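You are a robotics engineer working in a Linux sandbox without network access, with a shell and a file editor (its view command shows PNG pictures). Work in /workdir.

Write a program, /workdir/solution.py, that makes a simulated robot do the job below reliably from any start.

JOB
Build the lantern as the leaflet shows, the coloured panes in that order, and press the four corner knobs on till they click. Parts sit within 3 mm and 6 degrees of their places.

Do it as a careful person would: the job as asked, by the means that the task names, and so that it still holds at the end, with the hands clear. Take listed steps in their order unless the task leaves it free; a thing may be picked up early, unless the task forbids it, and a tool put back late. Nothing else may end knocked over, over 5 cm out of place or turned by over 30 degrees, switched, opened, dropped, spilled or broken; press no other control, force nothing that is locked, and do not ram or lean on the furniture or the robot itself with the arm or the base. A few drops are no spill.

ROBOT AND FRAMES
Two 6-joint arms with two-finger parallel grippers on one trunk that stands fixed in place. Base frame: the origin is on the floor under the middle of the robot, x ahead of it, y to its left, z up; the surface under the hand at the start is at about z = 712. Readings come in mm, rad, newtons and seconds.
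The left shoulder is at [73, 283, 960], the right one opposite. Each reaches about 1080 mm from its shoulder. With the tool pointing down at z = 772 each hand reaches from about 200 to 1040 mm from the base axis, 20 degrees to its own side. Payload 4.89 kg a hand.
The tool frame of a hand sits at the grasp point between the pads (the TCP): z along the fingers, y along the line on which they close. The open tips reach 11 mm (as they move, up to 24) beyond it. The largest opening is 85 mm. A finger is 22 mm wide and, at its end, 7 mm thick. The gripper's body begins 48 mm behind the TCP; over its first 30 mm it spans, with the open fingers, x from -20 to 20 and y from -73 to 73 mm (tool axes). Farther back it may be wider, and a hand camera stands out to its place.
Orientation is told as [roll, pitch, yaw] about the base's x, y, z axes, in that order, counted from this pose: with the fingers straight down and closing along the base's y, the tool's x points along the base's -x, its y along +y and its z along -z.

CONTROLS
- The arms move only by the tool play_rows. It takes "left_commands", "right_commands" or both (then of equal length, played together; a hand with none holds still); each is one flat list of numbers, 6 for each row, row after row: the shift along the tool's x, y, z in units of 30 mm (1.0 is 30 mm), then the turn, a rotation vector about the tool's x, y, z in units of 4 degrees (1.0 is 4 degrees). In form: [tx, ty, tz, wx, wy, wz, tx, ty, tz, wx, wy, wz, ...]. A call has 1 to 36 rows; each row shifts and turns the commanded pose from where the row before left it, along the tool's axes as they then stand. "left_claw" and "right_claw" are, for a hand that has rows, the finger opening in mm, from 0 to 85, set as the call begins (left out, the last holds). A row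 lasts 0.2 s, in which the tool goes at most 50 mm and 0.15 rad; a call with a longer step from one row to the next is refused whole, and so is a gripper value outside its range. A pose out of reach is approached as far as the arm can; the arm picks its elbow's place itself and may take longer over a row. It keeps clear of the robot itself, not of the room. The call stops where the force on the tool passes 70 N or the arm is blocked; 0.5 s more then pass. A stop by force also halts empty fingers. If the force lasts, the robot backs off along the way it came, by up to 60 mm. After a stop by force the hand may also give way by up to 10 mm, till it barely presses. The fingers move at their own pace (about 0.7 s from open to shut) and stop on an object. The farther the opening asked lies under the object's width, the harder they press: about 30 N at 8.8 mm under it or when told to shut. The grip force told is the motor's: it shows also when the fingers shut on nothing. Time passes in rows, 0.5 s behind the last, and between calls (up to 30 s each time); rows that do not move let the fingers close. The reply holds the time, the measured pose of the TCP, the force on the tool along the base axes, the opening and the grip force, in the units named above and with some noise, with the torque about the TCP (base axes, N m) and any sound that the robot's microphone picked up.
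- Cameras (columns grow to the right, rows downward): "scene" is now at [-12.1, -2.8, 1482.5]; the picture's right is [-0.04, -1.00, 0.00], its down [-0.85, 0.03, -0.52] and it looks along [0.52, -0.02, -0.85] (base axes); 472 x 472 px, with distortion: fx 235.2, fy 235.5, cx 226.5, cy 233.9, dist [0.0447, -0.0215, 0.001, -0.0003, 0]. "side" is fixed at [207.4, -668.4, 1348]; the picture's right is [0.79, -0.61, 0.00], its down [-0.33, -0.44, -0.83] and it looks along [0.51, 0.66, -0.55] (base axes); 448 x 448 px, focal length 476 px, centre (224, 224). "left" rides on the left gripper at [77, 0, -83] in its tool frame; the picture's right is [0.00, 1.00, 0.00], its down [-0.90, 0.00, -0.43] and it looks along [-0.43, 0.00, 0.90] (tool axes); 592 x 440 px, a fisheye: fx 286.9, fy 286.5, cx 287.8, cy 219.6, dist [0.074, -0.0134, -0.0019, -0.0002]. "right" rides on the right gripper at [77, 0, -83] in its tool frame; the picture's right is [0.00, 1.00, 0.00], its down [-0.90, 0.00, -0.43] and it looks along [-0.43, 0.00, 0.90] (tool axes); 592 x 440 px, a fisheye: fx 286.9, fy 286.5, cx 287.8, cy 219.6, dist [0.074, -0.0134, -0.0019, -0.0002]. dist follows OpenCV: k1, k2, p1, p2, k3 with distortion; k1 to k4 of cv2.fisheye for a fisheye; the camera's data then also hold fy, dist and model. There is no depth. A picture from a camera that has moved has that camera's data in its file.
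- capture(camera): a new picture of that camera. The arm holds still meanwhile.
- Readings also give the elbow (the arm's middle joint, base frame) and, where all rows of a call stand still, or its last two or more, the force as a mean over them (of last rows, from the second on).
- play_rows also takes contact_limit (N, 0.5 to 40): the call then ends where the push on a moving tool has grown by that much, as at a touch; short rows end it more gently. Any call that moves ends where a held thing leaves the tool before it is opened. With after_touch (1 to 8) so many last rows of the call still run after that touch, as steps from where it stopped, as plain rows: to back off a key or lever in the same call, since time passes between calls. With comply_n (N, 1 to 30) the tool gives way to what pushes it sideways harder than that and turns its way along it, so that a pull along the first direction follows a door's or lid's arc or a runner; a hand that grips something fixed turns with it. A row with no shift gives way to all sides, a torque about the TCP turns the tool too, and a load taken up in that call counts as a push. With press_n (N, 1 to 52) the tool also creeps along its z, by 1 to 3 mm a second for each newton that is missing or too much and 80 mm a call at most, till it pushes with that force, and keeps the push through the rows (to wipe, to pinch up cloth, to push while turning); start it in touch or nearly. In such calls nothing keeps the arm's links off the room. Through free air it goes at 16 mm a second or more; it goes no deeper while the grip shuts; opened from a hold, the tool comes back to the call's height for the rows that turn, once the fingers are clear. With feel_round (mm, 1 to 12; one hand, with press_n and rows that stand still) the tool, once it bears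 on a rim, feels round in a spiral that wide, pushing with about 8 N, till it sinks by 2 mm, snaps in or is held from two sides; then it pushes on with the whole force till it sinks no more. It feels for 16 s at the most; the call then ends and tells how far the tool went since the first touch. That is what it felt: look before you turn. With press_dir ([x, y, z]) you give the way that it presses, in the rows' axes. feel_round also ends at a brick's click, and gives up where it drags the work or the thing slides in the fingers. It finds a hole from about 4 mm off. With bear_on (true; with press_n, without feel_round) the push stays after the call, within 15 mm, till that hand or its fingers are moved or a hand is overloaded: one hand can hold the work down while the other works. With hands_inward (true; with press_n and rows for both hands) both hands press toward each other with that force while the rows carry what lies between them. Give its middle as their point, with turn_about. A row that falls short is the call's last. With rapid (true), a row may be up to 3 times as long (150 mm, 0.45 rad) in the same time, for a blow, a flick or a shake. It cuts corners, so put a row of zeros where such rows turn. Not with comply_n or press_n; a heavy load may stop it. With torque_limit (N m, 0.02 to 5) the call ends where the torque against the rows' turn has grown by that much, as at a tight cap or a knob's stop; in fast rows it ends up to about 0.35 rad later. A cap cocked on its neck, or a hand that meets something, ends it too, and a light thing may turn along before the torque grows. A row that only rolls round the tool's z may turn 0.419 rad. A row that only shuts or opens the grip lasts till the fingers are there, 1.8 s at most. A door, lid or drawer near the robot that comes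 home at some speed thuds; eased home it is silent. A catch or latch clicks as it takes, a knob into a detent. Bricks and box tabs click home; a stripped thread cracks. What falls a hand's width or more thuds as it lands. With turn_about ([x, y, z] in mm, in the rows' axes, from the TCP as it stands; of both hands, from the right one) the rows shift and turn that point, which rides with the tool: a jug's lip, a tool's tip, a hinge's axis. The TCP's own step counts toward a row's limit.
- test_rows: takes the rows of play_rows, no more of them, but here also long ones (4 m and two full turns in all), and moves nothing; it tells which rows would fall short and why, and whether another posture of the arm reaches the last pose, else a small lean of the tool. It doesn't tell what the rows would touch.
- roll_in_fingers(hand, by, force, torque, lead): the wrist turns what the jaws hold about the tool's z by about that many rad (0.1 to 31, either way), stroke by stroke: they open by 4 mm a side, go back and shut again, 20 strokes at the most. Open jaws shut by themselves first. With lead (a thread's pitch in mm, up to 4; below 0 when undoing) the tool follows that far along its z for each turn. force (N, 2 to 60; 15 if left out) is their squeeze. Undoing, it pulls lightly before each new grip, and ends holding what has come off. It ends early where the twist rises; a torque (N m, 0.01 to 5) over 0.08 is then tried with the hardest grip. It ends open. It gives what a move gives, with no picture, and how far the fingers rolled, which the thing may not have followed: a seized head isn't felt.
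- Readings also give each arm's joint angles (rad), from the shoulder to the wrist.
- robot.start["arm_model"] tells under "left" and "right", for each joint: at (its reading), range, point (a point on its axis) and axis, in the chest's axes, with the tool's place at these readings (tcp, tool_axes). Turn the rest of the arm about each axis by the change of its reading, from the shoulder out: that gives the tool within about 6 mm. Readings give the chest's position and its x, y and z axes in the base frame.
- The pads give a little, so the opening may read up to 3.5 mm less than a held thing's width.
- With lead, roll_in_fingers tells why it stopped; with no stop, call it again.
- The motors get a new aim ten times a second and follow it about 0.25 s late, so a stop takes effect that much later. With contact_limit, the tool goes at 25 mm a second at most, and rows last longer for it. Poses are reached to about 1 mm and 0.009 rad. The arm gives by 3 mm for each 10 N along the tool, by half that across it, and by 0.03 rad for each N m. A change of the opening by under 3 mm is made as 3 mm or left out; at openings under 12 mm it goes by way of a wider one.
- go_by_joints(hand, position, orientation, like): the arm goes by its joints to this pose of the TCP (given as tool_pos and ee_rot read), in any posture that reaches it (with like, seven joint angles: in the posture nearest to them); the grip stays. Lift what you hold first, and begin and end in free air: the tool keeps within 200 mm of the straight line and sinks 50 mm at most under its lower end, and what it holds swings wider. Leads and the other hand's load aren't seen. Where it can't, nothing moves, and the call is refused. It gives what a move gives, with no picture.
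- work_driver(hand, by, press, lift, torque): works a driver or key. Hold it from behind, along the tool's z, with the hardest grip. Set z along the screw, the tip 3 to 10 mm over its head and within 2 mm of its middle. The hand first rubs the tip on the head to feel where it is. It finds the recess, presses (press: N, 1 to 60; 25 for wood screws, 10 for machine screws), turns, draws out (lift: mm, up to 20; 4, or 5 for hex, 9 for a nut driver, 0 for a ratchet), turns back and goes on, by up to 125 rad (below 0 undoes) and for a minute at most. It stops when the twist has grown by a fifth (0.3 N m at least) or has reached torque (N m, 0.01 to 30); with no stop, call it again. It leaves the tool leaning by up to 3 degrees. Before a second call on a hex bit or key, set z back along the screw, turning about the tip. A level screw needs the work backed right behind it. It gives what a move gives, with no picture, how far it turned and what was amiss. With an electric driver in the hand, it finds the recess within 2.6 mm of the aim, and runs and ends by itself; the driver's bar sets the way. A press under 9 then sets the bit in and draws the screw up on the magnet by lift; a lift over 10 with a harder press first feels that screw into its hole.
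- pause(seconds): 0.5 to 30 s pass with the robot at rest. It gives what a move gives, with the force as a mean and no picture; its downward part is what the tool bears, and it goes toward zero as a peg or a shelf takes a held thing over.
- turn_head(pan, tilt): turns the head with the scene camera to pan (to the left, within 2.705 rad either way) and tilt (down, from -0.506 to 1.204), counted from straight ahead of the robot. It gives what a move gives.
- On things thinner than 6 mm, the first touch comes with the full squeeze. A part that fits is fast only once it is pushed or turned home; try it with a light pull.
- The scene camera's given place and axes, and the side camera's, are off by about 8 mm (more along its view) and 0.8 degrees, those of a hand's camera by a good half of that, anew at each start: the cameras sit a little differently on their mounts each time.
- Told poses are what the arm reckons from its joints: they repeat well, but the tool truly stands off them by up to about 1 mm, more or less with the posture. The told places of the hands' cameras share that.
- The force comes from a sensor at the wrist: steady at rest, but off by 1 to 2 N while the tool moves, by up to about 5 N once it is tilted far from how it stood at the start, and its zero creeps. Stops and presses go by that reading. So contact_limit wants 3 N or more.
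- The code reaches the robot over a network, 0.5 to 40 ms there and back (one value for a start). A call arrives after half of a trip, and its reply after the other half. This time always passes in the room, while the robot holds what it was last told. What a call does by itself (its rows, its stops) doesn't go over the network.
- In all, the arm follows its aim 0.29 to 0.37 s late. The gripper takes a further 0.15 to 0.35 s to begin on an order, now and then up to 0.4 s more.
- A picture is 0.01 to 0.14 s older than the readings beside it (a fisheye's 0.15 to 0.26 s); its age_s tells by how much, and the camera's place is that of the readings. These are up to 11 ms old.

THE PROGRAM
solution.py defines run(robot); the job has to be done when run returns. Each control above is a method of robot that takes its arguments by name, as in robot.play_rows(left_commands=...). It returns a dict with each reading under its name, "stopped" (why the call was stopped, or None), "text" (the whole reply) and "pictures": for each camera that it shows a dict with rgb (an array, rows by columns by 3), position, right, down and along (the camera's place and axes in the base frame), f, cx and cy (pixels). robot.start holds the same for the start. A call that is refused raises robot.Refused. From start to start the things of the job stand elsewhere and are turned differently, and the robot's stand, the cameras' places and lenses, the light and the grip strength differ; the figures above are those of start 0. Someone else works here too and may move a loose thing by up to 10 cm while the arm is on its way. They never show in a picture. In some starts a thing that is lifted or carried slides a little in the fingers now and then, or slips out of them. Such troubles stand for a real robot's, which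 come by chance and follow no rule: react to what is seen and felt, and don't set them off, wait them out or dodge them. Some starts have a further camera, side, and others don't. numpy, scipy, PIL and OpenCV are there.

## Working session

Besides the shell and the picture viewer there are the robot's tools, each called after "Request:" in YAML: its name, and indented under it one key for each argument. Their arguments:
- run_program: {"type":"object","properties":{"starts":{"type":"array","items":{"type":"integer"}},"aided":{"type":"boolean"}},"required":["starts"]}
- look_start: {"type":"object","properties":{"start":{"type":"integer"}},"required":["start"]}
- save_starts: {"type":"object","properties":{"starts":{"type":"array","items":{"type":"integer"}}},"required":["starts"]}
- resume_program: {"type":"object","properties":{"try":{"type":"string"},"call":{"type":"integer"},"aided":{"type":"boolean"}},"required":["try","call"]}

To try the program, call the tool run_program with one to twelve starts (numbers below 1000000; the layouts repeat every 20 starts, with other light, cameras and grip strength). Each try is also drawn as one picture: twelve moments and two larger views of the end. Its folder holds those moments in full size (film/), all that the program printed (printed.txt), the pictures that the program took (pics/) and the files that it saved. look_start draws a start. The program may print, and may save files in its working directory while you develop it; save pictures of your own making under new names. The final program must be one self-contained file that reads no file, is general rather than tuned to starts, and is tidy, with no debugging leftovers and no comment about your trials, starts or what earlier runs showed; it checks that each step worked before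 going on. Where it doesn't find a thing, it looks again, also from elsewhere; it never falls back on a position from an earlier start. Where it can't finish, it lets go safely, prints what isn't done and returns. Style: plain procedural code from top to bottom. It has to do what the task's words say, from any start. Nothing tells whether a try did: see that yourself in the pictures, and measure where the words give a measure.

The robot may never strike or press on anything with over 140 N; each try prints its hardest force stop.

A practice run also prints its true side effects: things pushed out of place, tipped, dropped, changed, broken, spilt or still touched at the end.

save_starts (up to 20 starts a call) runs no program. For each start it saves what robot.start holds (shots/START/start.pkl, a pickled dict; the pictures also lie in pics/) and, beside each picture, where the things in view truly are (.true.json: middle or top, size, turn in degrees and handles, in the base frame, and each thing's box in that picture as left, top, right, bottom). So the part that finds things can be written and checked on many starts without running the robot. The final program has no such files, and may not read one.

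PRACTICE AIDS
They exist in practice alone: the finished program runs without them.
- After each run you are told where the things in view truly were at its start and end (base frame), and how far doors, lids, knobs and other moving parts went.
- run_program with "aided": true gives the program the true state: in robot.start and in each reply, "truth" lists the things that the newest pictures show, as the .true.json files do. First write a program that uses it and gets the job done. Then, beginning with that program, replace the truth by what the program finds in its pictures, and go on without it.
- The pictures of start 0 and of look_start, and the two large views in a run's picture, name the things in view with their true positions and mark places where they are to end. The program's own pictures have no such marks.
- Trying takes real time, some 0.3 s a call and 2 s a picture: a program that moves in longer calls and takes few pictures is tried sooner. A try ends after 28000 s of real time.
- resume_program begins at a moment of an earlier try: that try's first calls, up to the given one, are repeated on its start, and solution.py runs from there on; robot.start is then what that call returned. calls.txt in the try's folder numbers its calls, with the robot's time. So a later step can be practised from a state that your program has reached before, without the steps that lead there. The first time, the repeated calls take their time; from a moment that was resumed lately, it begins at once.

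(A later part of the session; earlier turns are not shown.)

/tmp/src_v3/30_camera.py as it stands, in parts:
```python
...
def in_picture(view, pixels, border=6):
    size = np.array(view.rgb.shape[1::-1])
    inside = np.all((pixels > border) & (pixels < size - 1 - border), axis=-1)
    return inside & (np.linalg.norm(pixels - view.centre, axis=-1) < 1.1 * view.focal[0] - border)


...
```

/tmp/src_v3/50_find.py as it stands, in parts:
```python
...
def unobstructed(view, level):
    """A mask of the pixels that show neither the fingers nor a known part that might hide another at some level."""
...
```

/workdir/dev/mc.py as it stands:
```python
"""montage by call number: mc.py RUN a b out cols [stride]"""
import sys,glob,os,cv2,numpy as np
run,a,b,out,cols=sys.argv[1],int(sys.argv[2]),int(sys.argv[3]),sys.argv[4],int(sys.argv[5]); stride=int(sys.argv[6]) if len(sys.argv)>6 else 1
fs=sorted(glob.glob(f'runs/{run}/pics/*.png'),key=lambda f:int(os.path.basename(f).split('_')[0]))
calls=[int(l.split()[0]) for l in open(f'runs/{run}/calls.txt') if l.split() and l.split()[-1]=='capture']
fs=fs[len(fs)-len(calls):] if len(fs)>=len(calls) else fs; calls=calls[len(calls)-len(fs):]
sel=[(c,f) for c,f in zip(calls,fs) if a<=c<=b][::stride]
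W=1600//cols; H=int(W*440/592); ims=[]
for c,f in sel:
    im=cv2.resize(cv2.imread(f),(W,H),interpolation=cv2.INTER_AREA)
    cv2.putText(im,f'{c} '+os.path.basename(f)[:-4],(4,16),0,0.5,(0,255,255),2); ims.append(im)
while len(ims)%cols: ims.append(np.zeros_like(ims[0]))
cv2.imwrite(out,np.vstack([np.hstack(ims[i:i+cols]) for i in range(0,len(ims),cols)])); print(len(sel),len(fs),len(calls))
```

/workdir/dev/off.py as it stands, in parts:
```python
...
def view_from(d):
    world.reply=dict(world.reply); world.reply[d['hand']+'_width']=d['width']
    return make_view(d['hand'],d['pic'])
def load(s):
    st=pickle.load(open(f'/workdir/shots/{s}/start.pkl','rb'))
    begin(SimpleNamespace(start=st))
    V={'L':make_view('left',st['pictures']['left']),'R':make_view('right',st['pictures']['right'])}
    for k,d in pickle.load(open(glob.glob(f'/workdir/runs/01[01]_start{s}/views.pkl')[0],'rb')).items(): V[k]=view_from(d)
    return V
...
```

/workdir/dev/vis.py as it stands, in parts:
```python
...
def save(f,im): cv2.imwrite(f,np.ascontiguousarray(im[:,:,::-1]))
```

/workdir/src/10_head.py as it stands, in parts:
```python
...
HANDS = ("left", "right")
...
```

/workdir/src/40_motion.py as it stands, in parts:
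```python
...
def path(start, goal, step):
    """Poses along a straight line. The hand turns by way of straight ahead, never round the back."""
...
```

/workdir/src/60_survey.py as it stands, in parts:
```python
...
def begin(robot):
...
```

```bash
cd /workdir && cat dev/off.py; sed -n '/^def tint_share(/,/^def turn_to_grooves/p' src/50_find.py | head -60; python3 - <<'P'
import cv2,numpy as np,glob
fs=sorted(glob.glob('runs/056_start138/pics/*_left.png')+glob.glob('runs/056_start138/pics/*_right.png'))
ims=[]
for f in fs:
    rgb=cv2.imread(f)[...,::-1].astype(np.float32)
    logs=np.log(cv2.GaussianBlur(rgb,(0,0),0.9)+4); r,g,b=logs.transpose(2,0,1)
    p=((r+b)/2-g>0.1)&(np.abs(b-r-0.06)<0.2)&(g>3.5)
    print(f,p.sum(),np.exp(np.median(logs[p],axis=0)) if p.sum() else None)
    im=cv2.imread(f); m=im.copy(); m[p]=(0,255,0); ims.append(np.vstack([im,m]))
cv2.imwrite('view/b138.png',cv2.resize(np.hstack(ims[:4]),None,fx=.67,fy=.67,interpolation=cv2.INTER_AREA))
P
```

```text
import glob,pickle,json,os,sys,time
for _f in sorted(glob.glob('/workdir/src/[0-9]*.py')): exec(compile(open(_f).read(),_f,'exec'))
def note(*a): pass
def keep(*a): pass
np.set_printoptions(precision=2,suppress=True,linewidth=170)
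STARTS=[0,3,5,6,10,11,13,18,19]
def truth(s):
    th={}
    for f in glob.glob(f'/workdir/shots/{s%20}/pics/*.true.json'):
        for t in json.load(open(f))['things']: th[(t['name'],tuple(t['centre']))]=t
    return list(th.values())
def true_of(s,name): return [t for t in truth(s) if name in t['name']]
def true_B(s):
    f=true_of(s,'frame')[0]['centre']; return np.array([f[0]+115,f[1]+170,734.])
def view_from(d):
    world.reply=dict(world.reply); world.reply[d['hand']+'_width']=d['width']
    return make_view(d['hand'],d['pic'])
def load(s):
    st=pickle.load(open(f'/workdir/shots/{s}/start.pkl','rb'))
    begin(SimpleNamespace(start=st))
    V={'L':make_view('left',st['pictures']['left']),'R':make_view('right',st['pictures']['right'])}
    for k,d in pickle.load(open(glob.glob(f'/workdir/runs/01[01]_start{s}/views.pkl')[0],'rb')).items(): V[k]=view_from(d)
    return V
def draw(view,parts,others=(),sc=3,box=None,fingers=False,text='',gain=1.0,pad=15):
    px=[project(view,carry(place_in(view,p),outline(view,p,others)[0])) for p in parts]
    allp=np.vstack(px) if px else np.zeros((0,2))
    if box is None: box=[*(allp.min(0)-pad),*(allp.max(0)+pad)] if len(allp) else [0,0,592,440]
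    x0,y0,x1,y1=[int(v) for v in np.clip(box,0,[592,440,592,440])]
    im=cv2.resize(np.clip(view.image[y0:y1,x0:x1,::-1]*gain,0,255).astype(np.uint8),None,fx=sc,fy=sc,interpolation=cv2.INTER_CUBIC)
    f=lambda p:tuple(np.round((p-(x0,y0)+.5)*sc-.5).astype(int).tolist())
    for q,c in zip(px,itertools.cycle([(0,255,0),(255,255,0),(255,0,255)])):
        for p in q: cv2.circle(im,f(p),0 if sc<4 else 1,c,-1)
    if fingers:
        for s_ in view.fingers:
            h=cv2.convexHull(project(view,carry(view.tool,s_.corners)).astype(np.float32))[:,0]
            cv2.polylines(im,[np.array([f(p) for p in h])],True,(0,0,255),1)
    im=np.ascontiguousarray(im[::-1,::-1]); cv2.putText(im,text,(3,14),0,.5,(0,255,255),1)
    return im
def sheet(ims,cols,out='/workdir/view/a.png',maxw=1900):
    H=max(i.shape[0] for i in ims);W=max(i.shape[1] for i in ims)
    ims=[np.pad(i,((0,H-i.shape[0]),(0,W-i.shape[1]),(0,0))) for i in ims]
    while len(ims)%cols: ims.append(ims[0]*0)
    im=np.vstack([np.hstack(ims[i:i+cols]) for i in range(0,len(ims),cols)])
    if im.shape[1]>maxw: im=cv2.resize(im,None,fx=maxw/im.shape[1],fy=maxw/im.shape[1],interpolation=cv2.INTER_AREA)
    cv2.imwrite(out,im)
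def P(T):
    r,p,y=Rotation.from_matrix(T[:3,:3]).as_euler('xyz',degrees=True); return np.round(np.r_[T[:3,3],r,p,y],2)
def D(a,b):
    s=step_between(a,b); return np.round(np.r_[s[:3],np.degrees(s[3:])],2)
def load_cal(s):
    V=load(s); m=pickle.load(open('/workdir/dev/mounts.pkl','rb'))
    for h in HANDS: world.mount[h]=m[s,h]
    return V
def old(f,hand,width=85.2):
    p=pickle.load(open('/workdir/runs/'+f+'.pkl','rb'))
    return view_from(dict(hand=hand,pic=p,width=width))
def hand_of(f):
    p=pickle.load(open('/workdir/runs/'+f+'.pkl','rb')); return 'left' if abs(p['cx']-287.8)<.05 and abs(p['f']-286.9)<.05 and abs(p['cy']-219.6)<.05 else '?'
def kept(f):
    v,st=pickle.load(open(f if f.startswith('/') else glob.glob('/workdir/runs/'+f+'*')[0],'rb'))
    vars(world).update(st)
    if 'holders' in st:
        for p in list(world.parts):
            p.holder=None
            if p.kind in HOLDERS and not p.hand and (p.kind=='base' or not p.built): p.holder=holder_of(p)
    v.image=v.rgb.astype(np.float32); v.tints={}; return v
def refinger(v,w): v.fingers=[solid(s) for s in gripper_solids(w)]
def grasp_of(part):
    best=min(grasps_of(part.kind),key=lambda g:np.linalg.norm(step_between(inverse(g[2]),part.pose)*[.1,.1,.1,57,57,57])+.01*g[0])
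    return SimpleNamespace(centre=best[1],tool=best[2],hand=part.hand)
def loud():
    global note
    def note(*a): print(*[round(float(x),2) if isinstance(x,(float,np.floating)) else np.round(x,2) if isinstance(x,list) else x for x in a])
def pic(run,name):
    d=f'/workdir/runs/{run}/pics/{name}'; p=json.load(open(d+'.json')); p['rgb']=cv2.imread(d+'.png')[:,:,::-1].copy()
    return view_from(dict(hand=name.split('_')[1],pic=p,width=85.2))
def begin_run(run):
    """world for a run, from the start pickle of its layout"""
    s=int(run.split('start')[1]); st=pickle.load(open(f'/workdir/shots/{s%20}/start.pkl','rb')); begin(SimpleNamespace(start=st))
    names=sorted(os.path.basename(f)[:-4] for f in glob.glob(f'/workdir/runs/{run}/pics/*.png') if 'left' in f or 'right' in f)
    return [pic(run,n) for n in names[:6]]
_kept=kept
def kept(f):
    v=_kept(f); world.setbacks=getattr(world,'setbacks',0); world.random=np.random.default_rng(0)
    for p in world.parts:
        if not hasattr(p,'studied'): p.studied=getattr(p,'grooves_read',False)
    return v
_kept2=kept
def kept(f):
    v=_kept2(f)
    if not parts_named('leaflet'): world.parts.insert(0,new_part('leaflet',upright(the('base').pose)))
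    return v
def tint_share(views, part, others=()):
    return tint_shares(views, part, [np.eye(4)], others)[0]


def evidence(views, part):
    """How surely the pictures show a part at its pose, from edges and colour; about 0.3 and up is there."""
    return match(views, part, world.parts) * min(1.0, tint_share(views, part, world.parts) / 0.45)


def unobstructed(view, level):
    """A mask of the pixels that show neither the fingers nor a known part that might hide another at some level."""
    mask = np.ones(view.rgb.shape[:2], np.float32)
    parts = [part for part in world.parts if not part.hand and part.kind not in ("base", "rails", "leaflet")]
    obstacles = [carry(view.tool, piece.corners) for piece in view.fingers]
    obstacles += [carry(part.pose, piece.corners) for part in parts for piece in SHAPES[part.kind].solids
                  if level < UP_HIGH or part.kind == "knob"]
    for corners in obstacles:
        cv2.fillConvexPoly(mask, cv2.convexHull(project(view, corners).astype(np.int32)), 0)
    return mask


def patches(views, name, heights, area, share=0.6):
    """Rectangles round the places above which the pictures show a colour, the largest first.

    The area to search and each rectangle are a pose with the half sizes along its x and y.
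    """
    place, half = area
    cells = np.stack(np.meshgrid(*(np.arange(-h, h, CELL) for h in half), [0.0], indexing="ij"), -1)[:, :, 0]
    grid = carry(at_height(place, BOARD_Z), cells)
    hits, seen = 0.0, 0.0
    for view in views:
        mask, free = tint(view, name), unobstructed(view, BOARD_Z + min(heights))
        for height in heights:
            spots = grid + (0, 0, height)
            pixels = project(view, spots)
            weight = sample(free, pixels) * in_picture(view, pixels) * unit(eye(view)[:3, 3] - spots)[..., 2] ** 3
            for leaflet in parts_named("leaflet"):
                shown = weight > 0
                weight[shown] *= ~hidden(spots[shown], eye(view)[:3, 3], SHAPES["leaflet"].solids, leaflet.pose, 0)
            hits, seen = hits + weight * sample(mask, pixels), seen + weight
    blobs = (cv2.blur(hits / (seen + 0.01 * len(heights)), (3, 3)) > share).astype(np.uint8)
    blobs = cv2.morphologyEx(blobs, cv2.MORPH_CLOSE, np.ones((3, 3), np.uint8))
    contours = cv2.findContours(blobs, cv2.RETR_EXTERNAL, cv2.CHAIN_APPROX_SIMPLE)[0]
    found = []
    for contour in sorted(contours, key=cv2.contourArea, reverse=True):
        corners = cv2.boxPoints(cv2.minAreaRect(contour))[:, ::-1] * CELL - half
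        short, long = sorted((corners[1] - corners[0], corners[2] - corners[1]), key=np.linalg.norm)
        middle = place @ pose((*corners.mean(axis=0), 0), np.degrees(np.arctan2(long[1], long[0])))
        found.append((at_height(middle, BOARD_Z), (np.linalg.norm([long, short], axis=1) + CELL) / 2))
    return found


def turn_to_grooves(views, post):
runs/056_start138/pics/000_left.png 25 [ 93.75121  89.42328 107.57844]
runs/056_start138/pics/000_right.png 41822 [81.67696 73.16652 90.46914]
runs/056_start138/pics/002_left.png 112 [71.559265 59.89358  74.84539 ]
runs/056_start138/pics/004_right.png 39457 [88.91695 79.74243 98.56642]
runs/056_start138/pics/006_left.png 25 [91.39842  83.493355 99.83529 ]
runs/056_start138/pics/009_right.png 49922 [88.395874 79.07084  97.271034]
```

View /workdir/view/b138.png

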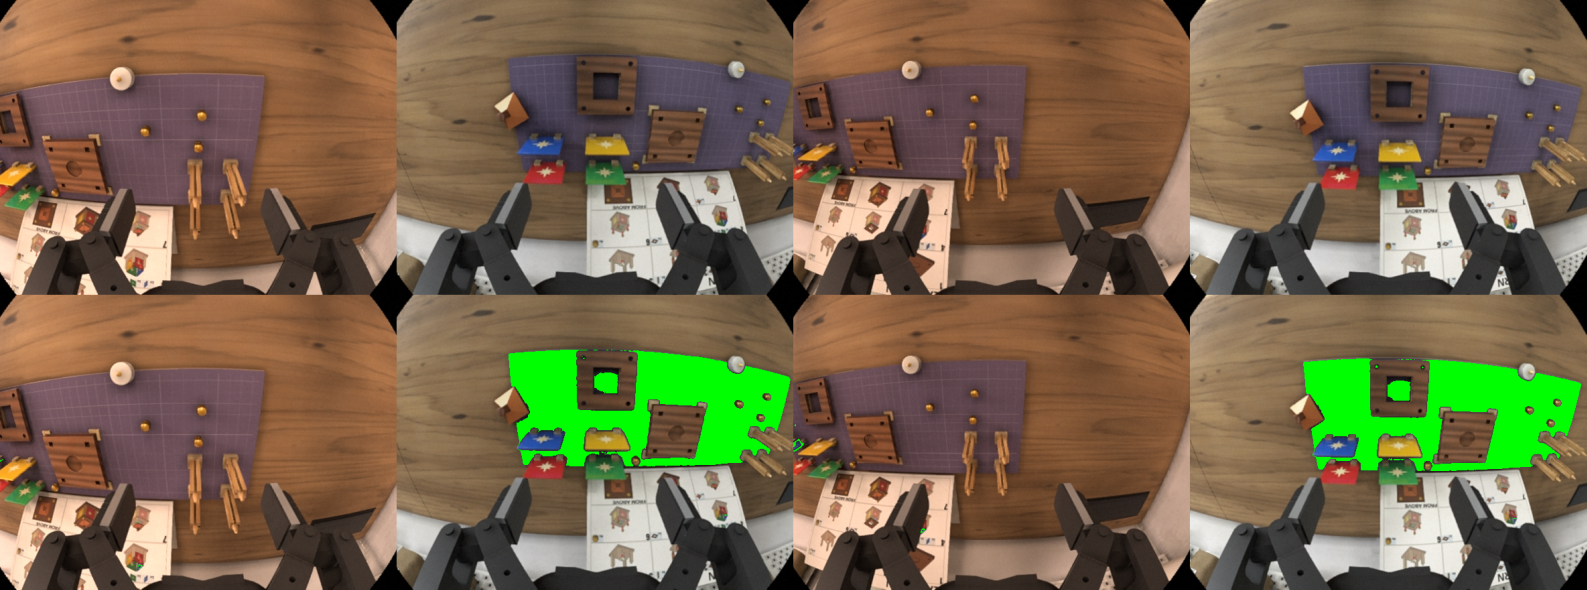

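```bash
cd /workdir && sed -n '/^def gripper_solids/,/^def /p' src/20_shapes.py; cat > /tmp/cast.py <<'P'
exec(open('/workdir/dev/off.py').read())
def start_views(d):
    st=pickle.load(open('/workdir/shots/0/start.pkl','rb')); begin(SimpleNamespace(start=st))
    out={}
    for h in HANDS:
        p=json.load(open(f'{d}/pics/000_{h}.json')); p['rgb']=cv2.imread(f'{d}/pics/000_{h}.png')[:,:,::-1].copy()
        out[h]=view_from(dict(hand=h,pic=p,width=85.2))
    return out
def all_dirs():
    D_={}
    for d in sorted(glob.glob('/workdir/runs/*_start*'))+sorted(glob.glob('/workdir/shots/*')):
        s=int(d.split('start')[1]) if 'start' in d else int(d.split('/')[-1])
        if os.path.exists(d+'/pics/000_left.png') and (s not in D_ or 'shots' in d): D_[s]=d
    return D_
P
cat > /tmp/c1.py <<'P'
exec(open('/tmp/cast.py').read())
D_=all_dirs(); print(len(D_))
rows=[]
for s,d in sorted(D_.items()):
    for h,v in start_views(d).items():
        logs=np.log(cv2.GaussianBlur(v.image,(0,0),0.9)+4); r,g,b=logs.transpose(2,0,1)
        f=cv2.erode((unobstructed(v,0)==0).astype(np.uint8),np.ones((9,9),np.uint8))>0
        f&=in_picture(v,np.stack(np.meshgrid(np.arange(592),np.arange(440)),-1))
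        fr,fb=np.median((r-g)[f]),np.median((b-g)[f])
        R,B=r-g-fr,b-g-fb
        p=((R+B)/2>0.09)&(np.abs(B-R-.06)<0.25)&(g>3.3)&~f
        rows.append((s,h=='left',f.sum(),np.exp(np.median(g[f])),fr,fb,p.sum(),np.median((r-g)[p]),np.median((b-g)[p]),np.median(R[p]),np.median(B[p]),np.exp(np.median(g[p]))))
A=np.array(rows,float); np.save('/tmp/A.npy',A)
names='s left nf fg fr fb np br bb R B g'.split()
for i,n in enumerate(names): print(n,np.nanpercentile(A[:,i],[0,1,5,50,95,99,100]).round(2))
print(A[np.argsort(A[:,7]-A[:,8])][[0,1,2,3,-6,-5,-4,-3,-2,-1]])
P
python3 /tmp/c1.py
```

```text
def gripper_solids(width):
    """Corner points of the pads, links and palm in the tool frame."""
    tip, inner = fingertip(width), width / 2
    pad = block((-11, 11), (inner, inner + 7), (tip,)) + block((-11, 11), (inner, inner + 13), (tip - 7, tip - 37))
    link = (block((-14, 14), (inner + 2.5, inner + 30), (tip - 44, tip - 54))
            + block((-14, 14), (inner + 2.5, inner + 14), (tip - 36,))
            + block((-20, 20), (inner + 6, inner + 24), (tip - 48,))
            + block((-20, 20), (6, 64 + width / 9), (-62, -82)))
    fingers = [np.array(piece) * (1, side, 1) for piece in (pad, link) for side in (1, -1)]
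    return fingers + [np.array(block((-20, 20), (-40, 40), (-54, -90)))]


50
s [  0.    0.    2.  114.5 137.  139.  139. ]
left [0.  0.  0.  0.5 1.  1.  1. ]
nf [41750.  41750.  41750.  42177.5 42605.  42605.  42605. ]
fg [44.51 44.6  48.78 61.34 79.12 85.86 99.86]
fr [-0.04 -0.04 -0.02  0.02  0.06  0.12  0.21]
fb [-0.16 -0.1  -0.08 -0.03  0.01  0.01  0.03]
np [ 6858.   26680.77 31237.3  44191.5  59435.2  63067.26 64182.  ]
br [0.07 0.07 0.08 0.12 0.17 0.22 0.3 ]
bb [0.09 0.14 0.16 0.2  0.24 0.26 0.26]
R [0.09 0.09 0.1  0.1  0.11 0.11 0.11]
B [0.22 0.22 0.22 0.24 0.25 0.25 0.25]
g [ 65.55  65.7   67.72  81.71 104.4  107.89 109.16]
[[  115.       0.   41750.      64.88    -0.03     0.01 54240.       0.07     0.26     0.11     0.24    80.11]
 [    8.       0.   41750.      77.78    -0.02     0.01 30559.       0.08     0.25     0.1      0.24    96.48]
 [  130.       0.   41750.      70.51    -0.01     0.03 61722.       0.09     0.26     0.1      0.23    88.  ]
 [  130.       1.   42605.      70.47    -0.01     0.01 45606.       0.08     0.24     0.1      0.23   105.68]
 [  137.       1.   42605.      55.76     0.06    -0.08 43376.       0.16     0.16     0.11     0.24    82.62]
 [  125.       1.   42605.      53.83     0.07    -0.07 35869.       0.18     0.17     0.11     0.24    73.1 ]
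 [   13.       1.   42605.      63.83     0.07    -0.09 26881.       0.17     0.16     0.1      0.24    84.35]
 [  125.       0.   41750.      58.22     0.06    -0.08 53365.       0.17     0.15     0.11     0.23    82.8 ]
 [  129.       0.   41750.      56.05     0.12    -0.1  33474.       0.22     0.14     0.1      0.24    67.99]
 [  138.       1.   42605.      60.52     0.21    -0.16 51944.       0.3      0.09     0.09     0.24    84.  ]]
```

Request:
save_starts:
  starts: [5000,5001,5002,5003,5004,5005,5006,5007,5008,5009,5010,5011,5012,5013,5014,5015,5016,5017,5018,5019]

```text
shots/5000: start.pkl, pics/000_scene.true.json, pics/000_right.true.json, pics/000_left.true.json, pics/000_side.true.json
shots/5001: start.pkl, pics/000_scene.true.json, pics/000_right.true.json, pics/000_left.true.json, pics/000_side.true.json
shots/5002: start.pkl, pics/000_scene.true.json, pics/000_right.true.json, pics/000_left.true.json, pics/000_side.true.json
shots/5003: start.pkl, pics/000_scene.true.json, pics/000_right.true.json, pics/000_left.true.json, pics/000_side.true.json
shots/5004: start.pkl, pics/000_scene.true.json, pics/000_right.true.json, pics/000_left.true.json, pics/000_side.true.json
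shots/5005: start.pkl, pics/000_scene.true.json, pics/000_right.true.json, pics/000_left.true.json, pics/000_side.true.json
shots/5006: start.pkl, pics/000_scene.true.json, pics/000_right.true.json, pics/000_left.true.json, pics/000_side.true.json
shots/5007: start.pkl, pics/000_scene.true.json, pics/000_right.true.json, pics/000_left.true.json, pics/000_side.true.json
shots/5008: start.pkl, pics/000_scene.true.json, pics/000_right.true.json, pics/000_left.true.json, pics/000_side.true.json
shots/5009: start.pkl, pics/000_scene.true.json, pics/000_right.true.json, pics/000_left.true.json, pics/000_side.true.json
shots/5010: start.pkl, pics/000_scene.true.json, pics/000_right.true.json, pics/000_left.true.json, pics/000_side.true.json
shots/5011: start.pkl, pics/000_scene.true.json, pics/000_right.true.json, pics/000_left.true.json, pics/000_side.true.json
shots/5012: start.pkl, pics/000_scene.true.json, pics/000_right.true.json, pics/000_left.true.json, pics/000_side.true.json
shots/5013: start.pkl, pics/000_scene.true.json, pics/000_right.true.json, pics/000_left.true.json, pics/000_side.true.json
shots/5014: start.pkl, pics/000_scene.true.json, pics/000_right.true.json, pics/000_left.true.json, pics/000_side.true.json
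shots/5015: start.pkl, pics/000_scene.true.json, pics/000_right.true.json, pics/000_left.true.json, pics/000_side.true.json
shots/5016: start.pkl, pics/000_scene.true.json, pics/000_right.true.json, pics/000_left.true.json, pics/000_side.true.json
shots/5017: start.pkl, pics/000_scene.true.json, pics/000_right.true.json, pics/000_left.true.json, pics/000_side.true.json
shots/5018: start.pkl, pics/000_scene.true.json, pics/000_right.true.json, pics/000_left.true.json, pics/000_side.true.json
shots/5019: start.pkl, pics/000_scene.true.json, pics/000_right.true.json, pics/000_left.true.json, pics/000_side.true.json
```

```bash
cd /workdir && df -h . | tail -1 && cat runs/056_start132/printed.txt && awk '{printf "%s:%s:%s ", $1,$2,substr($4,1,4)}' runs/056_start132/calls.txt | cut -c1-200 && python3 dev/mc.py 056_start132 0 400 view/m132.png 8 2
```

```text
/dev/vda        252G  9.8G   72G  13% /
Stopped: a post would not go into its place
Not built in: 1 x frame, 1 x blue pane, 1 x green pane, 1 x yellow pane, 1 x red pane, 1 x post, 1 x roof, 1 x light, 4 x knob
1:1.9:play 2:1.9:capt 3:3.2:play 4:3.2:capt 5:5.1:play 6:5.1:capt 7:7.2:play 8:7.2:capt 9:11.4:play 10:13.1:play 11:13.1:capt 12:17.0:play 13:17.0:capt 14:20.8:play 15:20.8:capt 16:22.9:play 17:22.9:c
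79 158 158
```

View /workdir/view/m132.png

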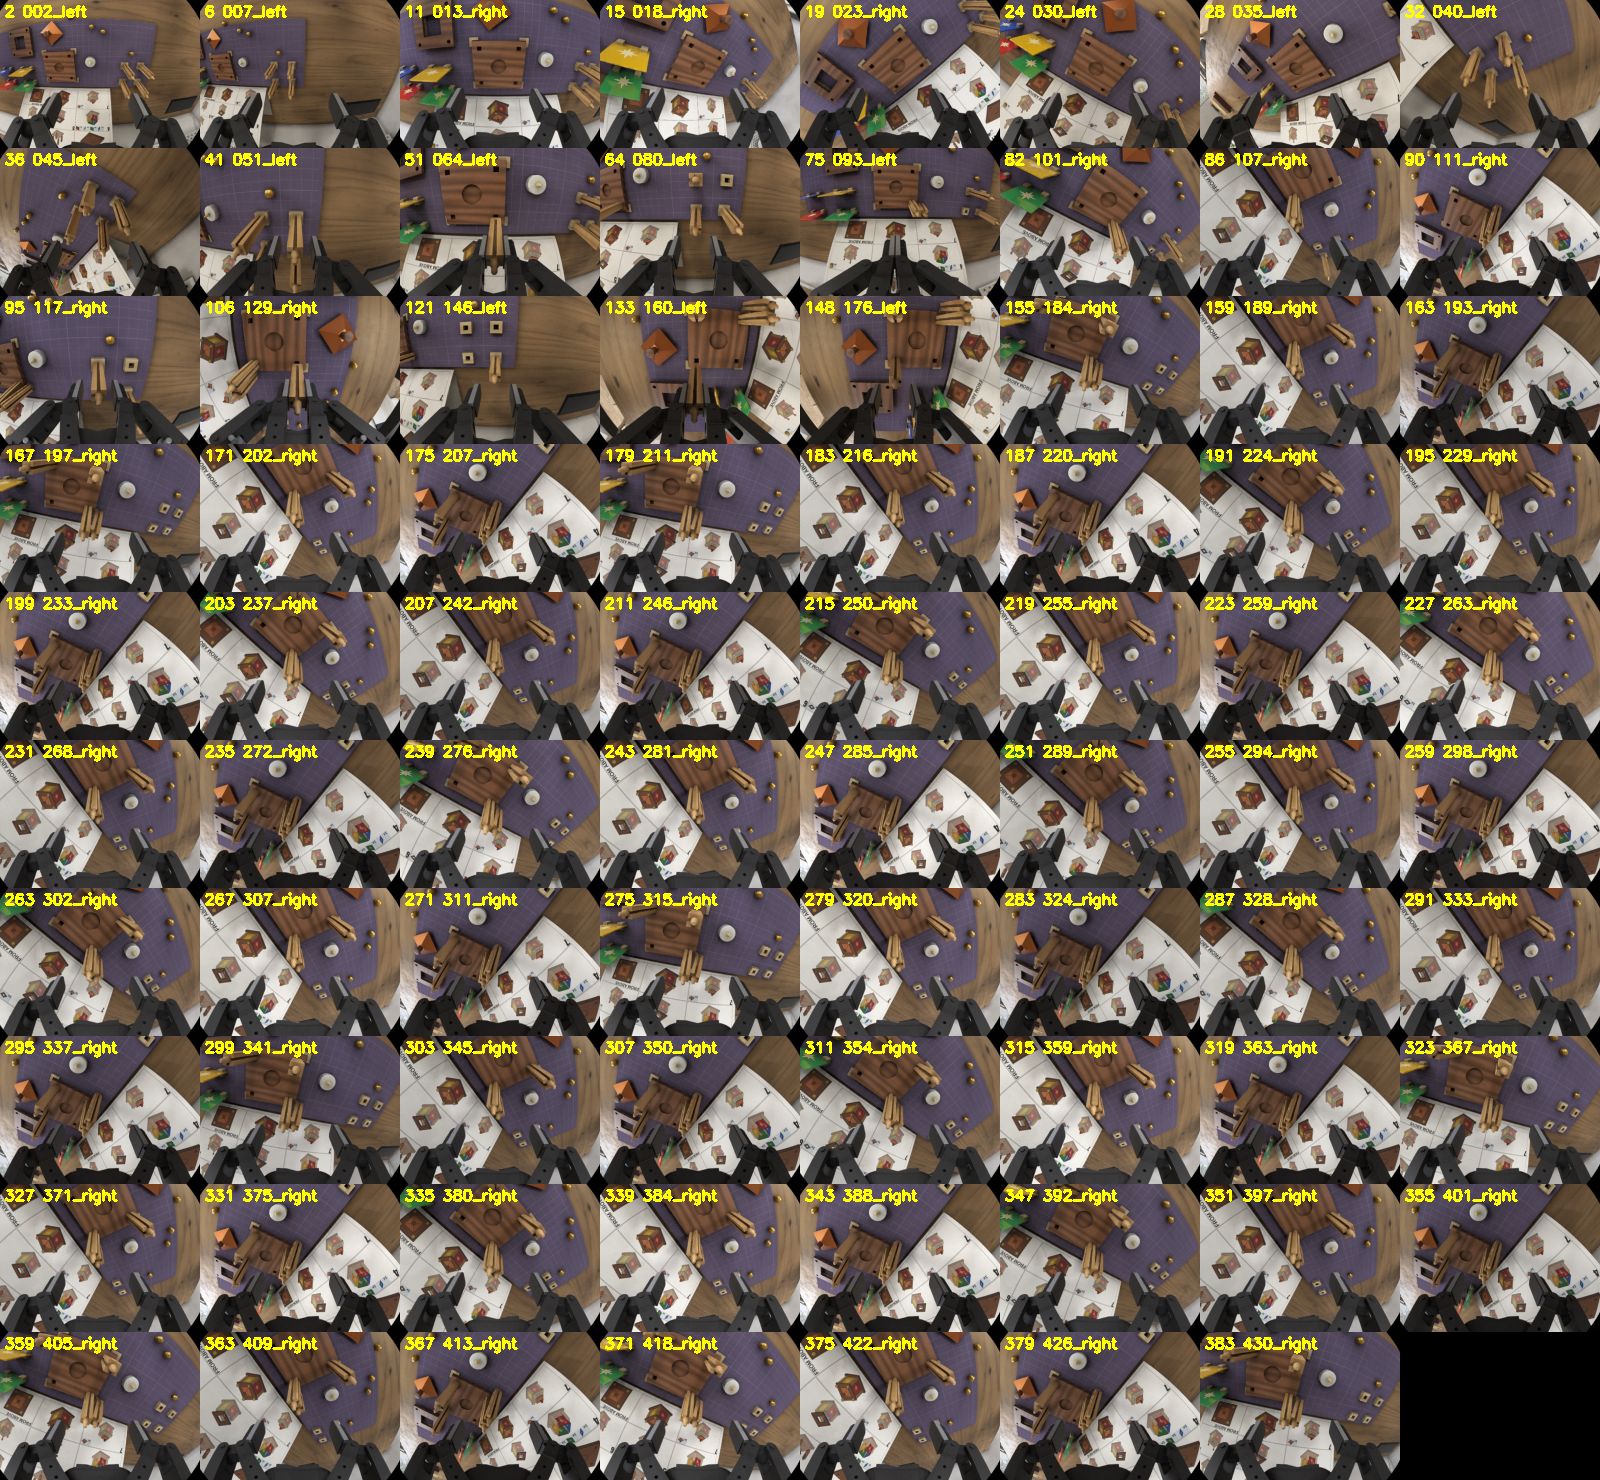

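```bash
cd /workdir && cat src/80_steps.py
```

```text
# ---------------------------------------------------------------- the leaflet's steps

PANE_SIDES = {"blue pane": 0, "green pane": -90, "yellow pane": 180, "red pane": 90}
FRAME_TOP = POST_HEIGHT + FRAME_HEIGHT


def vacant(seats, name):
    taken = [part.pose for part in built_parts() if part.name == name]
    return [seat for seat in seats if all(apart(the("base").pose @ seat, place) > 20 for place in taken)]


def read_grooves(posts):
    """A close look at some posts from three sides, to see which way their grooves face."""
    posts = [post for post in posts if not post.studied]
    if not posts:
        return
    middle = np.mean([post.pose[:3, 3] for post in posts], axis=0) + (0, 0, 50)
    hand = nearest_hand(middle)
    views = [view for yaw in (60, 0, -60) if (view := look_at(hand, middle, yaw, 880, 12, yaw, 24))]
    for i, view in enumerate(views): keep(f'groove{i}', view)
    for post in 2 * posts if views else ():
        post.studied = measure_loose(views, post, 5) and turn_to_grooves(views, post)


def next_post(posts):
    """Pairs posts and corners so that all can be reached with the grooves facing inwards; far corners go first."""
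    read_grooves(posts)
    for post in posts:
        read_grooves([post])
    seats = vacant([pose((x, y, 0), 90 * quarter) for quarter, (x, y) in enumerate(CORNERS)], "post")
    plans = [[plan(post, [the("base").pose @ seat]) for seat in seats] for post in posts]
    costs = np.array([[option.cost if option else 1e3 for option in row] for row in plans])
    pairs = zip(*linear_sum_assignment(costs))
    _, _, post, seat = min((costs[i, j] == 1e3, 0.1 * posts[i].pose[0, 3] - seats[j][0, 3], i, j) for i, j in pairs)
    return posts[post], [seats[seat]]


def next_knob(knobs):
    """The knob farthest from the robot, while there are still most corners to choose from."""
    corners = vacant([pose((x, y, FRAME_TOP)) for x, y in CORNERS], "knob")
    seats = [seat for corner in corners for seat in turns_of(corner, ALL_ROUND)]
    return max(knobs, key=lambda knob: knob.pose[0, 3]), seats


def only(seat, turns):
    return lambda parts: (parts[0], turns_of(seat, turns))


STEPS = {
    "post": next_post,
    "light": only(pose((0, 0, -4)), ALL_ROUND),
    **{name: only(pose(yaw=side) @ pose((0, CORNER, 0)), HALVES) for name, side in PANE_SIDES.items()},
    "frame": only(pose((0, 0, POST_HEIGHT)), QUARTERS),
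    "knob": next_knob,
    "roof": only(pose((0, 0, FRAME_TOP)), QUARTERS),
}


def left_over():
    return Counter(KIT) - Counter(part.name for part in built_parts())


def build():
    """Always does the first step that is not done. The posts are checked once more before the panes go in."""
    for _ in range(2 * sum(KIT.values())):
        if name := next((name for name in STEPS if name in left_over()), None):
            install(name, STEPS[name])
            mark(name.split()[0])
            if name in ("post", "light") and "post" not in left_over():
                check_posts()


def look_over():
    """A last look at the lantern from both sides. A part that fails to show where it should counts as not built in."""
    middle, parts = carry(the("base").pose, (0, 0, 80)), built_parts()
    scores = [[] for _ in parts]
    for hand, yaw in zip(HANDS, (-50, 50)):
        if view := look_at(hand, middle, yaw, 930, 15, yaw, 24):
            measure_fixture(view, the("base"))
            for part, seen in zip(parts, scores):
                if len(outline(view, part, world.parts)[0]) > 60:
                    seen.append(match([view], part, world.parts))
    note('final', [(part.name[:4], np.round(seen, 2).tolist()) for part, seen in zip(parts, scores)])
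    for part, seen in zip(parts, scores):
        part.built = max(seen, default=1.0) > 0.2


def clear_hands():
    """Sets down what is still held and takes both hands out to the sides."""
    world.bumps = 0
    for part in filter(None, map(held_by, HANDS)):
        put_aside(part, part.grasp)
    for hand in HANDS if parts_named("base") else ():
        park(hand)


def run(robot):
    begin(robot)
    try:
        survey()
        mark('survey')
        build()
        look_over()
    except (Unfinished, robot.Refused) as reason:
        print("Stopped:", reason)
        note('UNFINISHED', reason)
    try:
        clear_hands()
    except (Unfinished, robot.Refused) as reason:
        print("The hands are not clear:", reason)
    if left_over():
        print("Not built in:", ", ".join(f"{count} x {name}" for name, count in left_over().items()))
    else:
        print("The lantern is built.")
```

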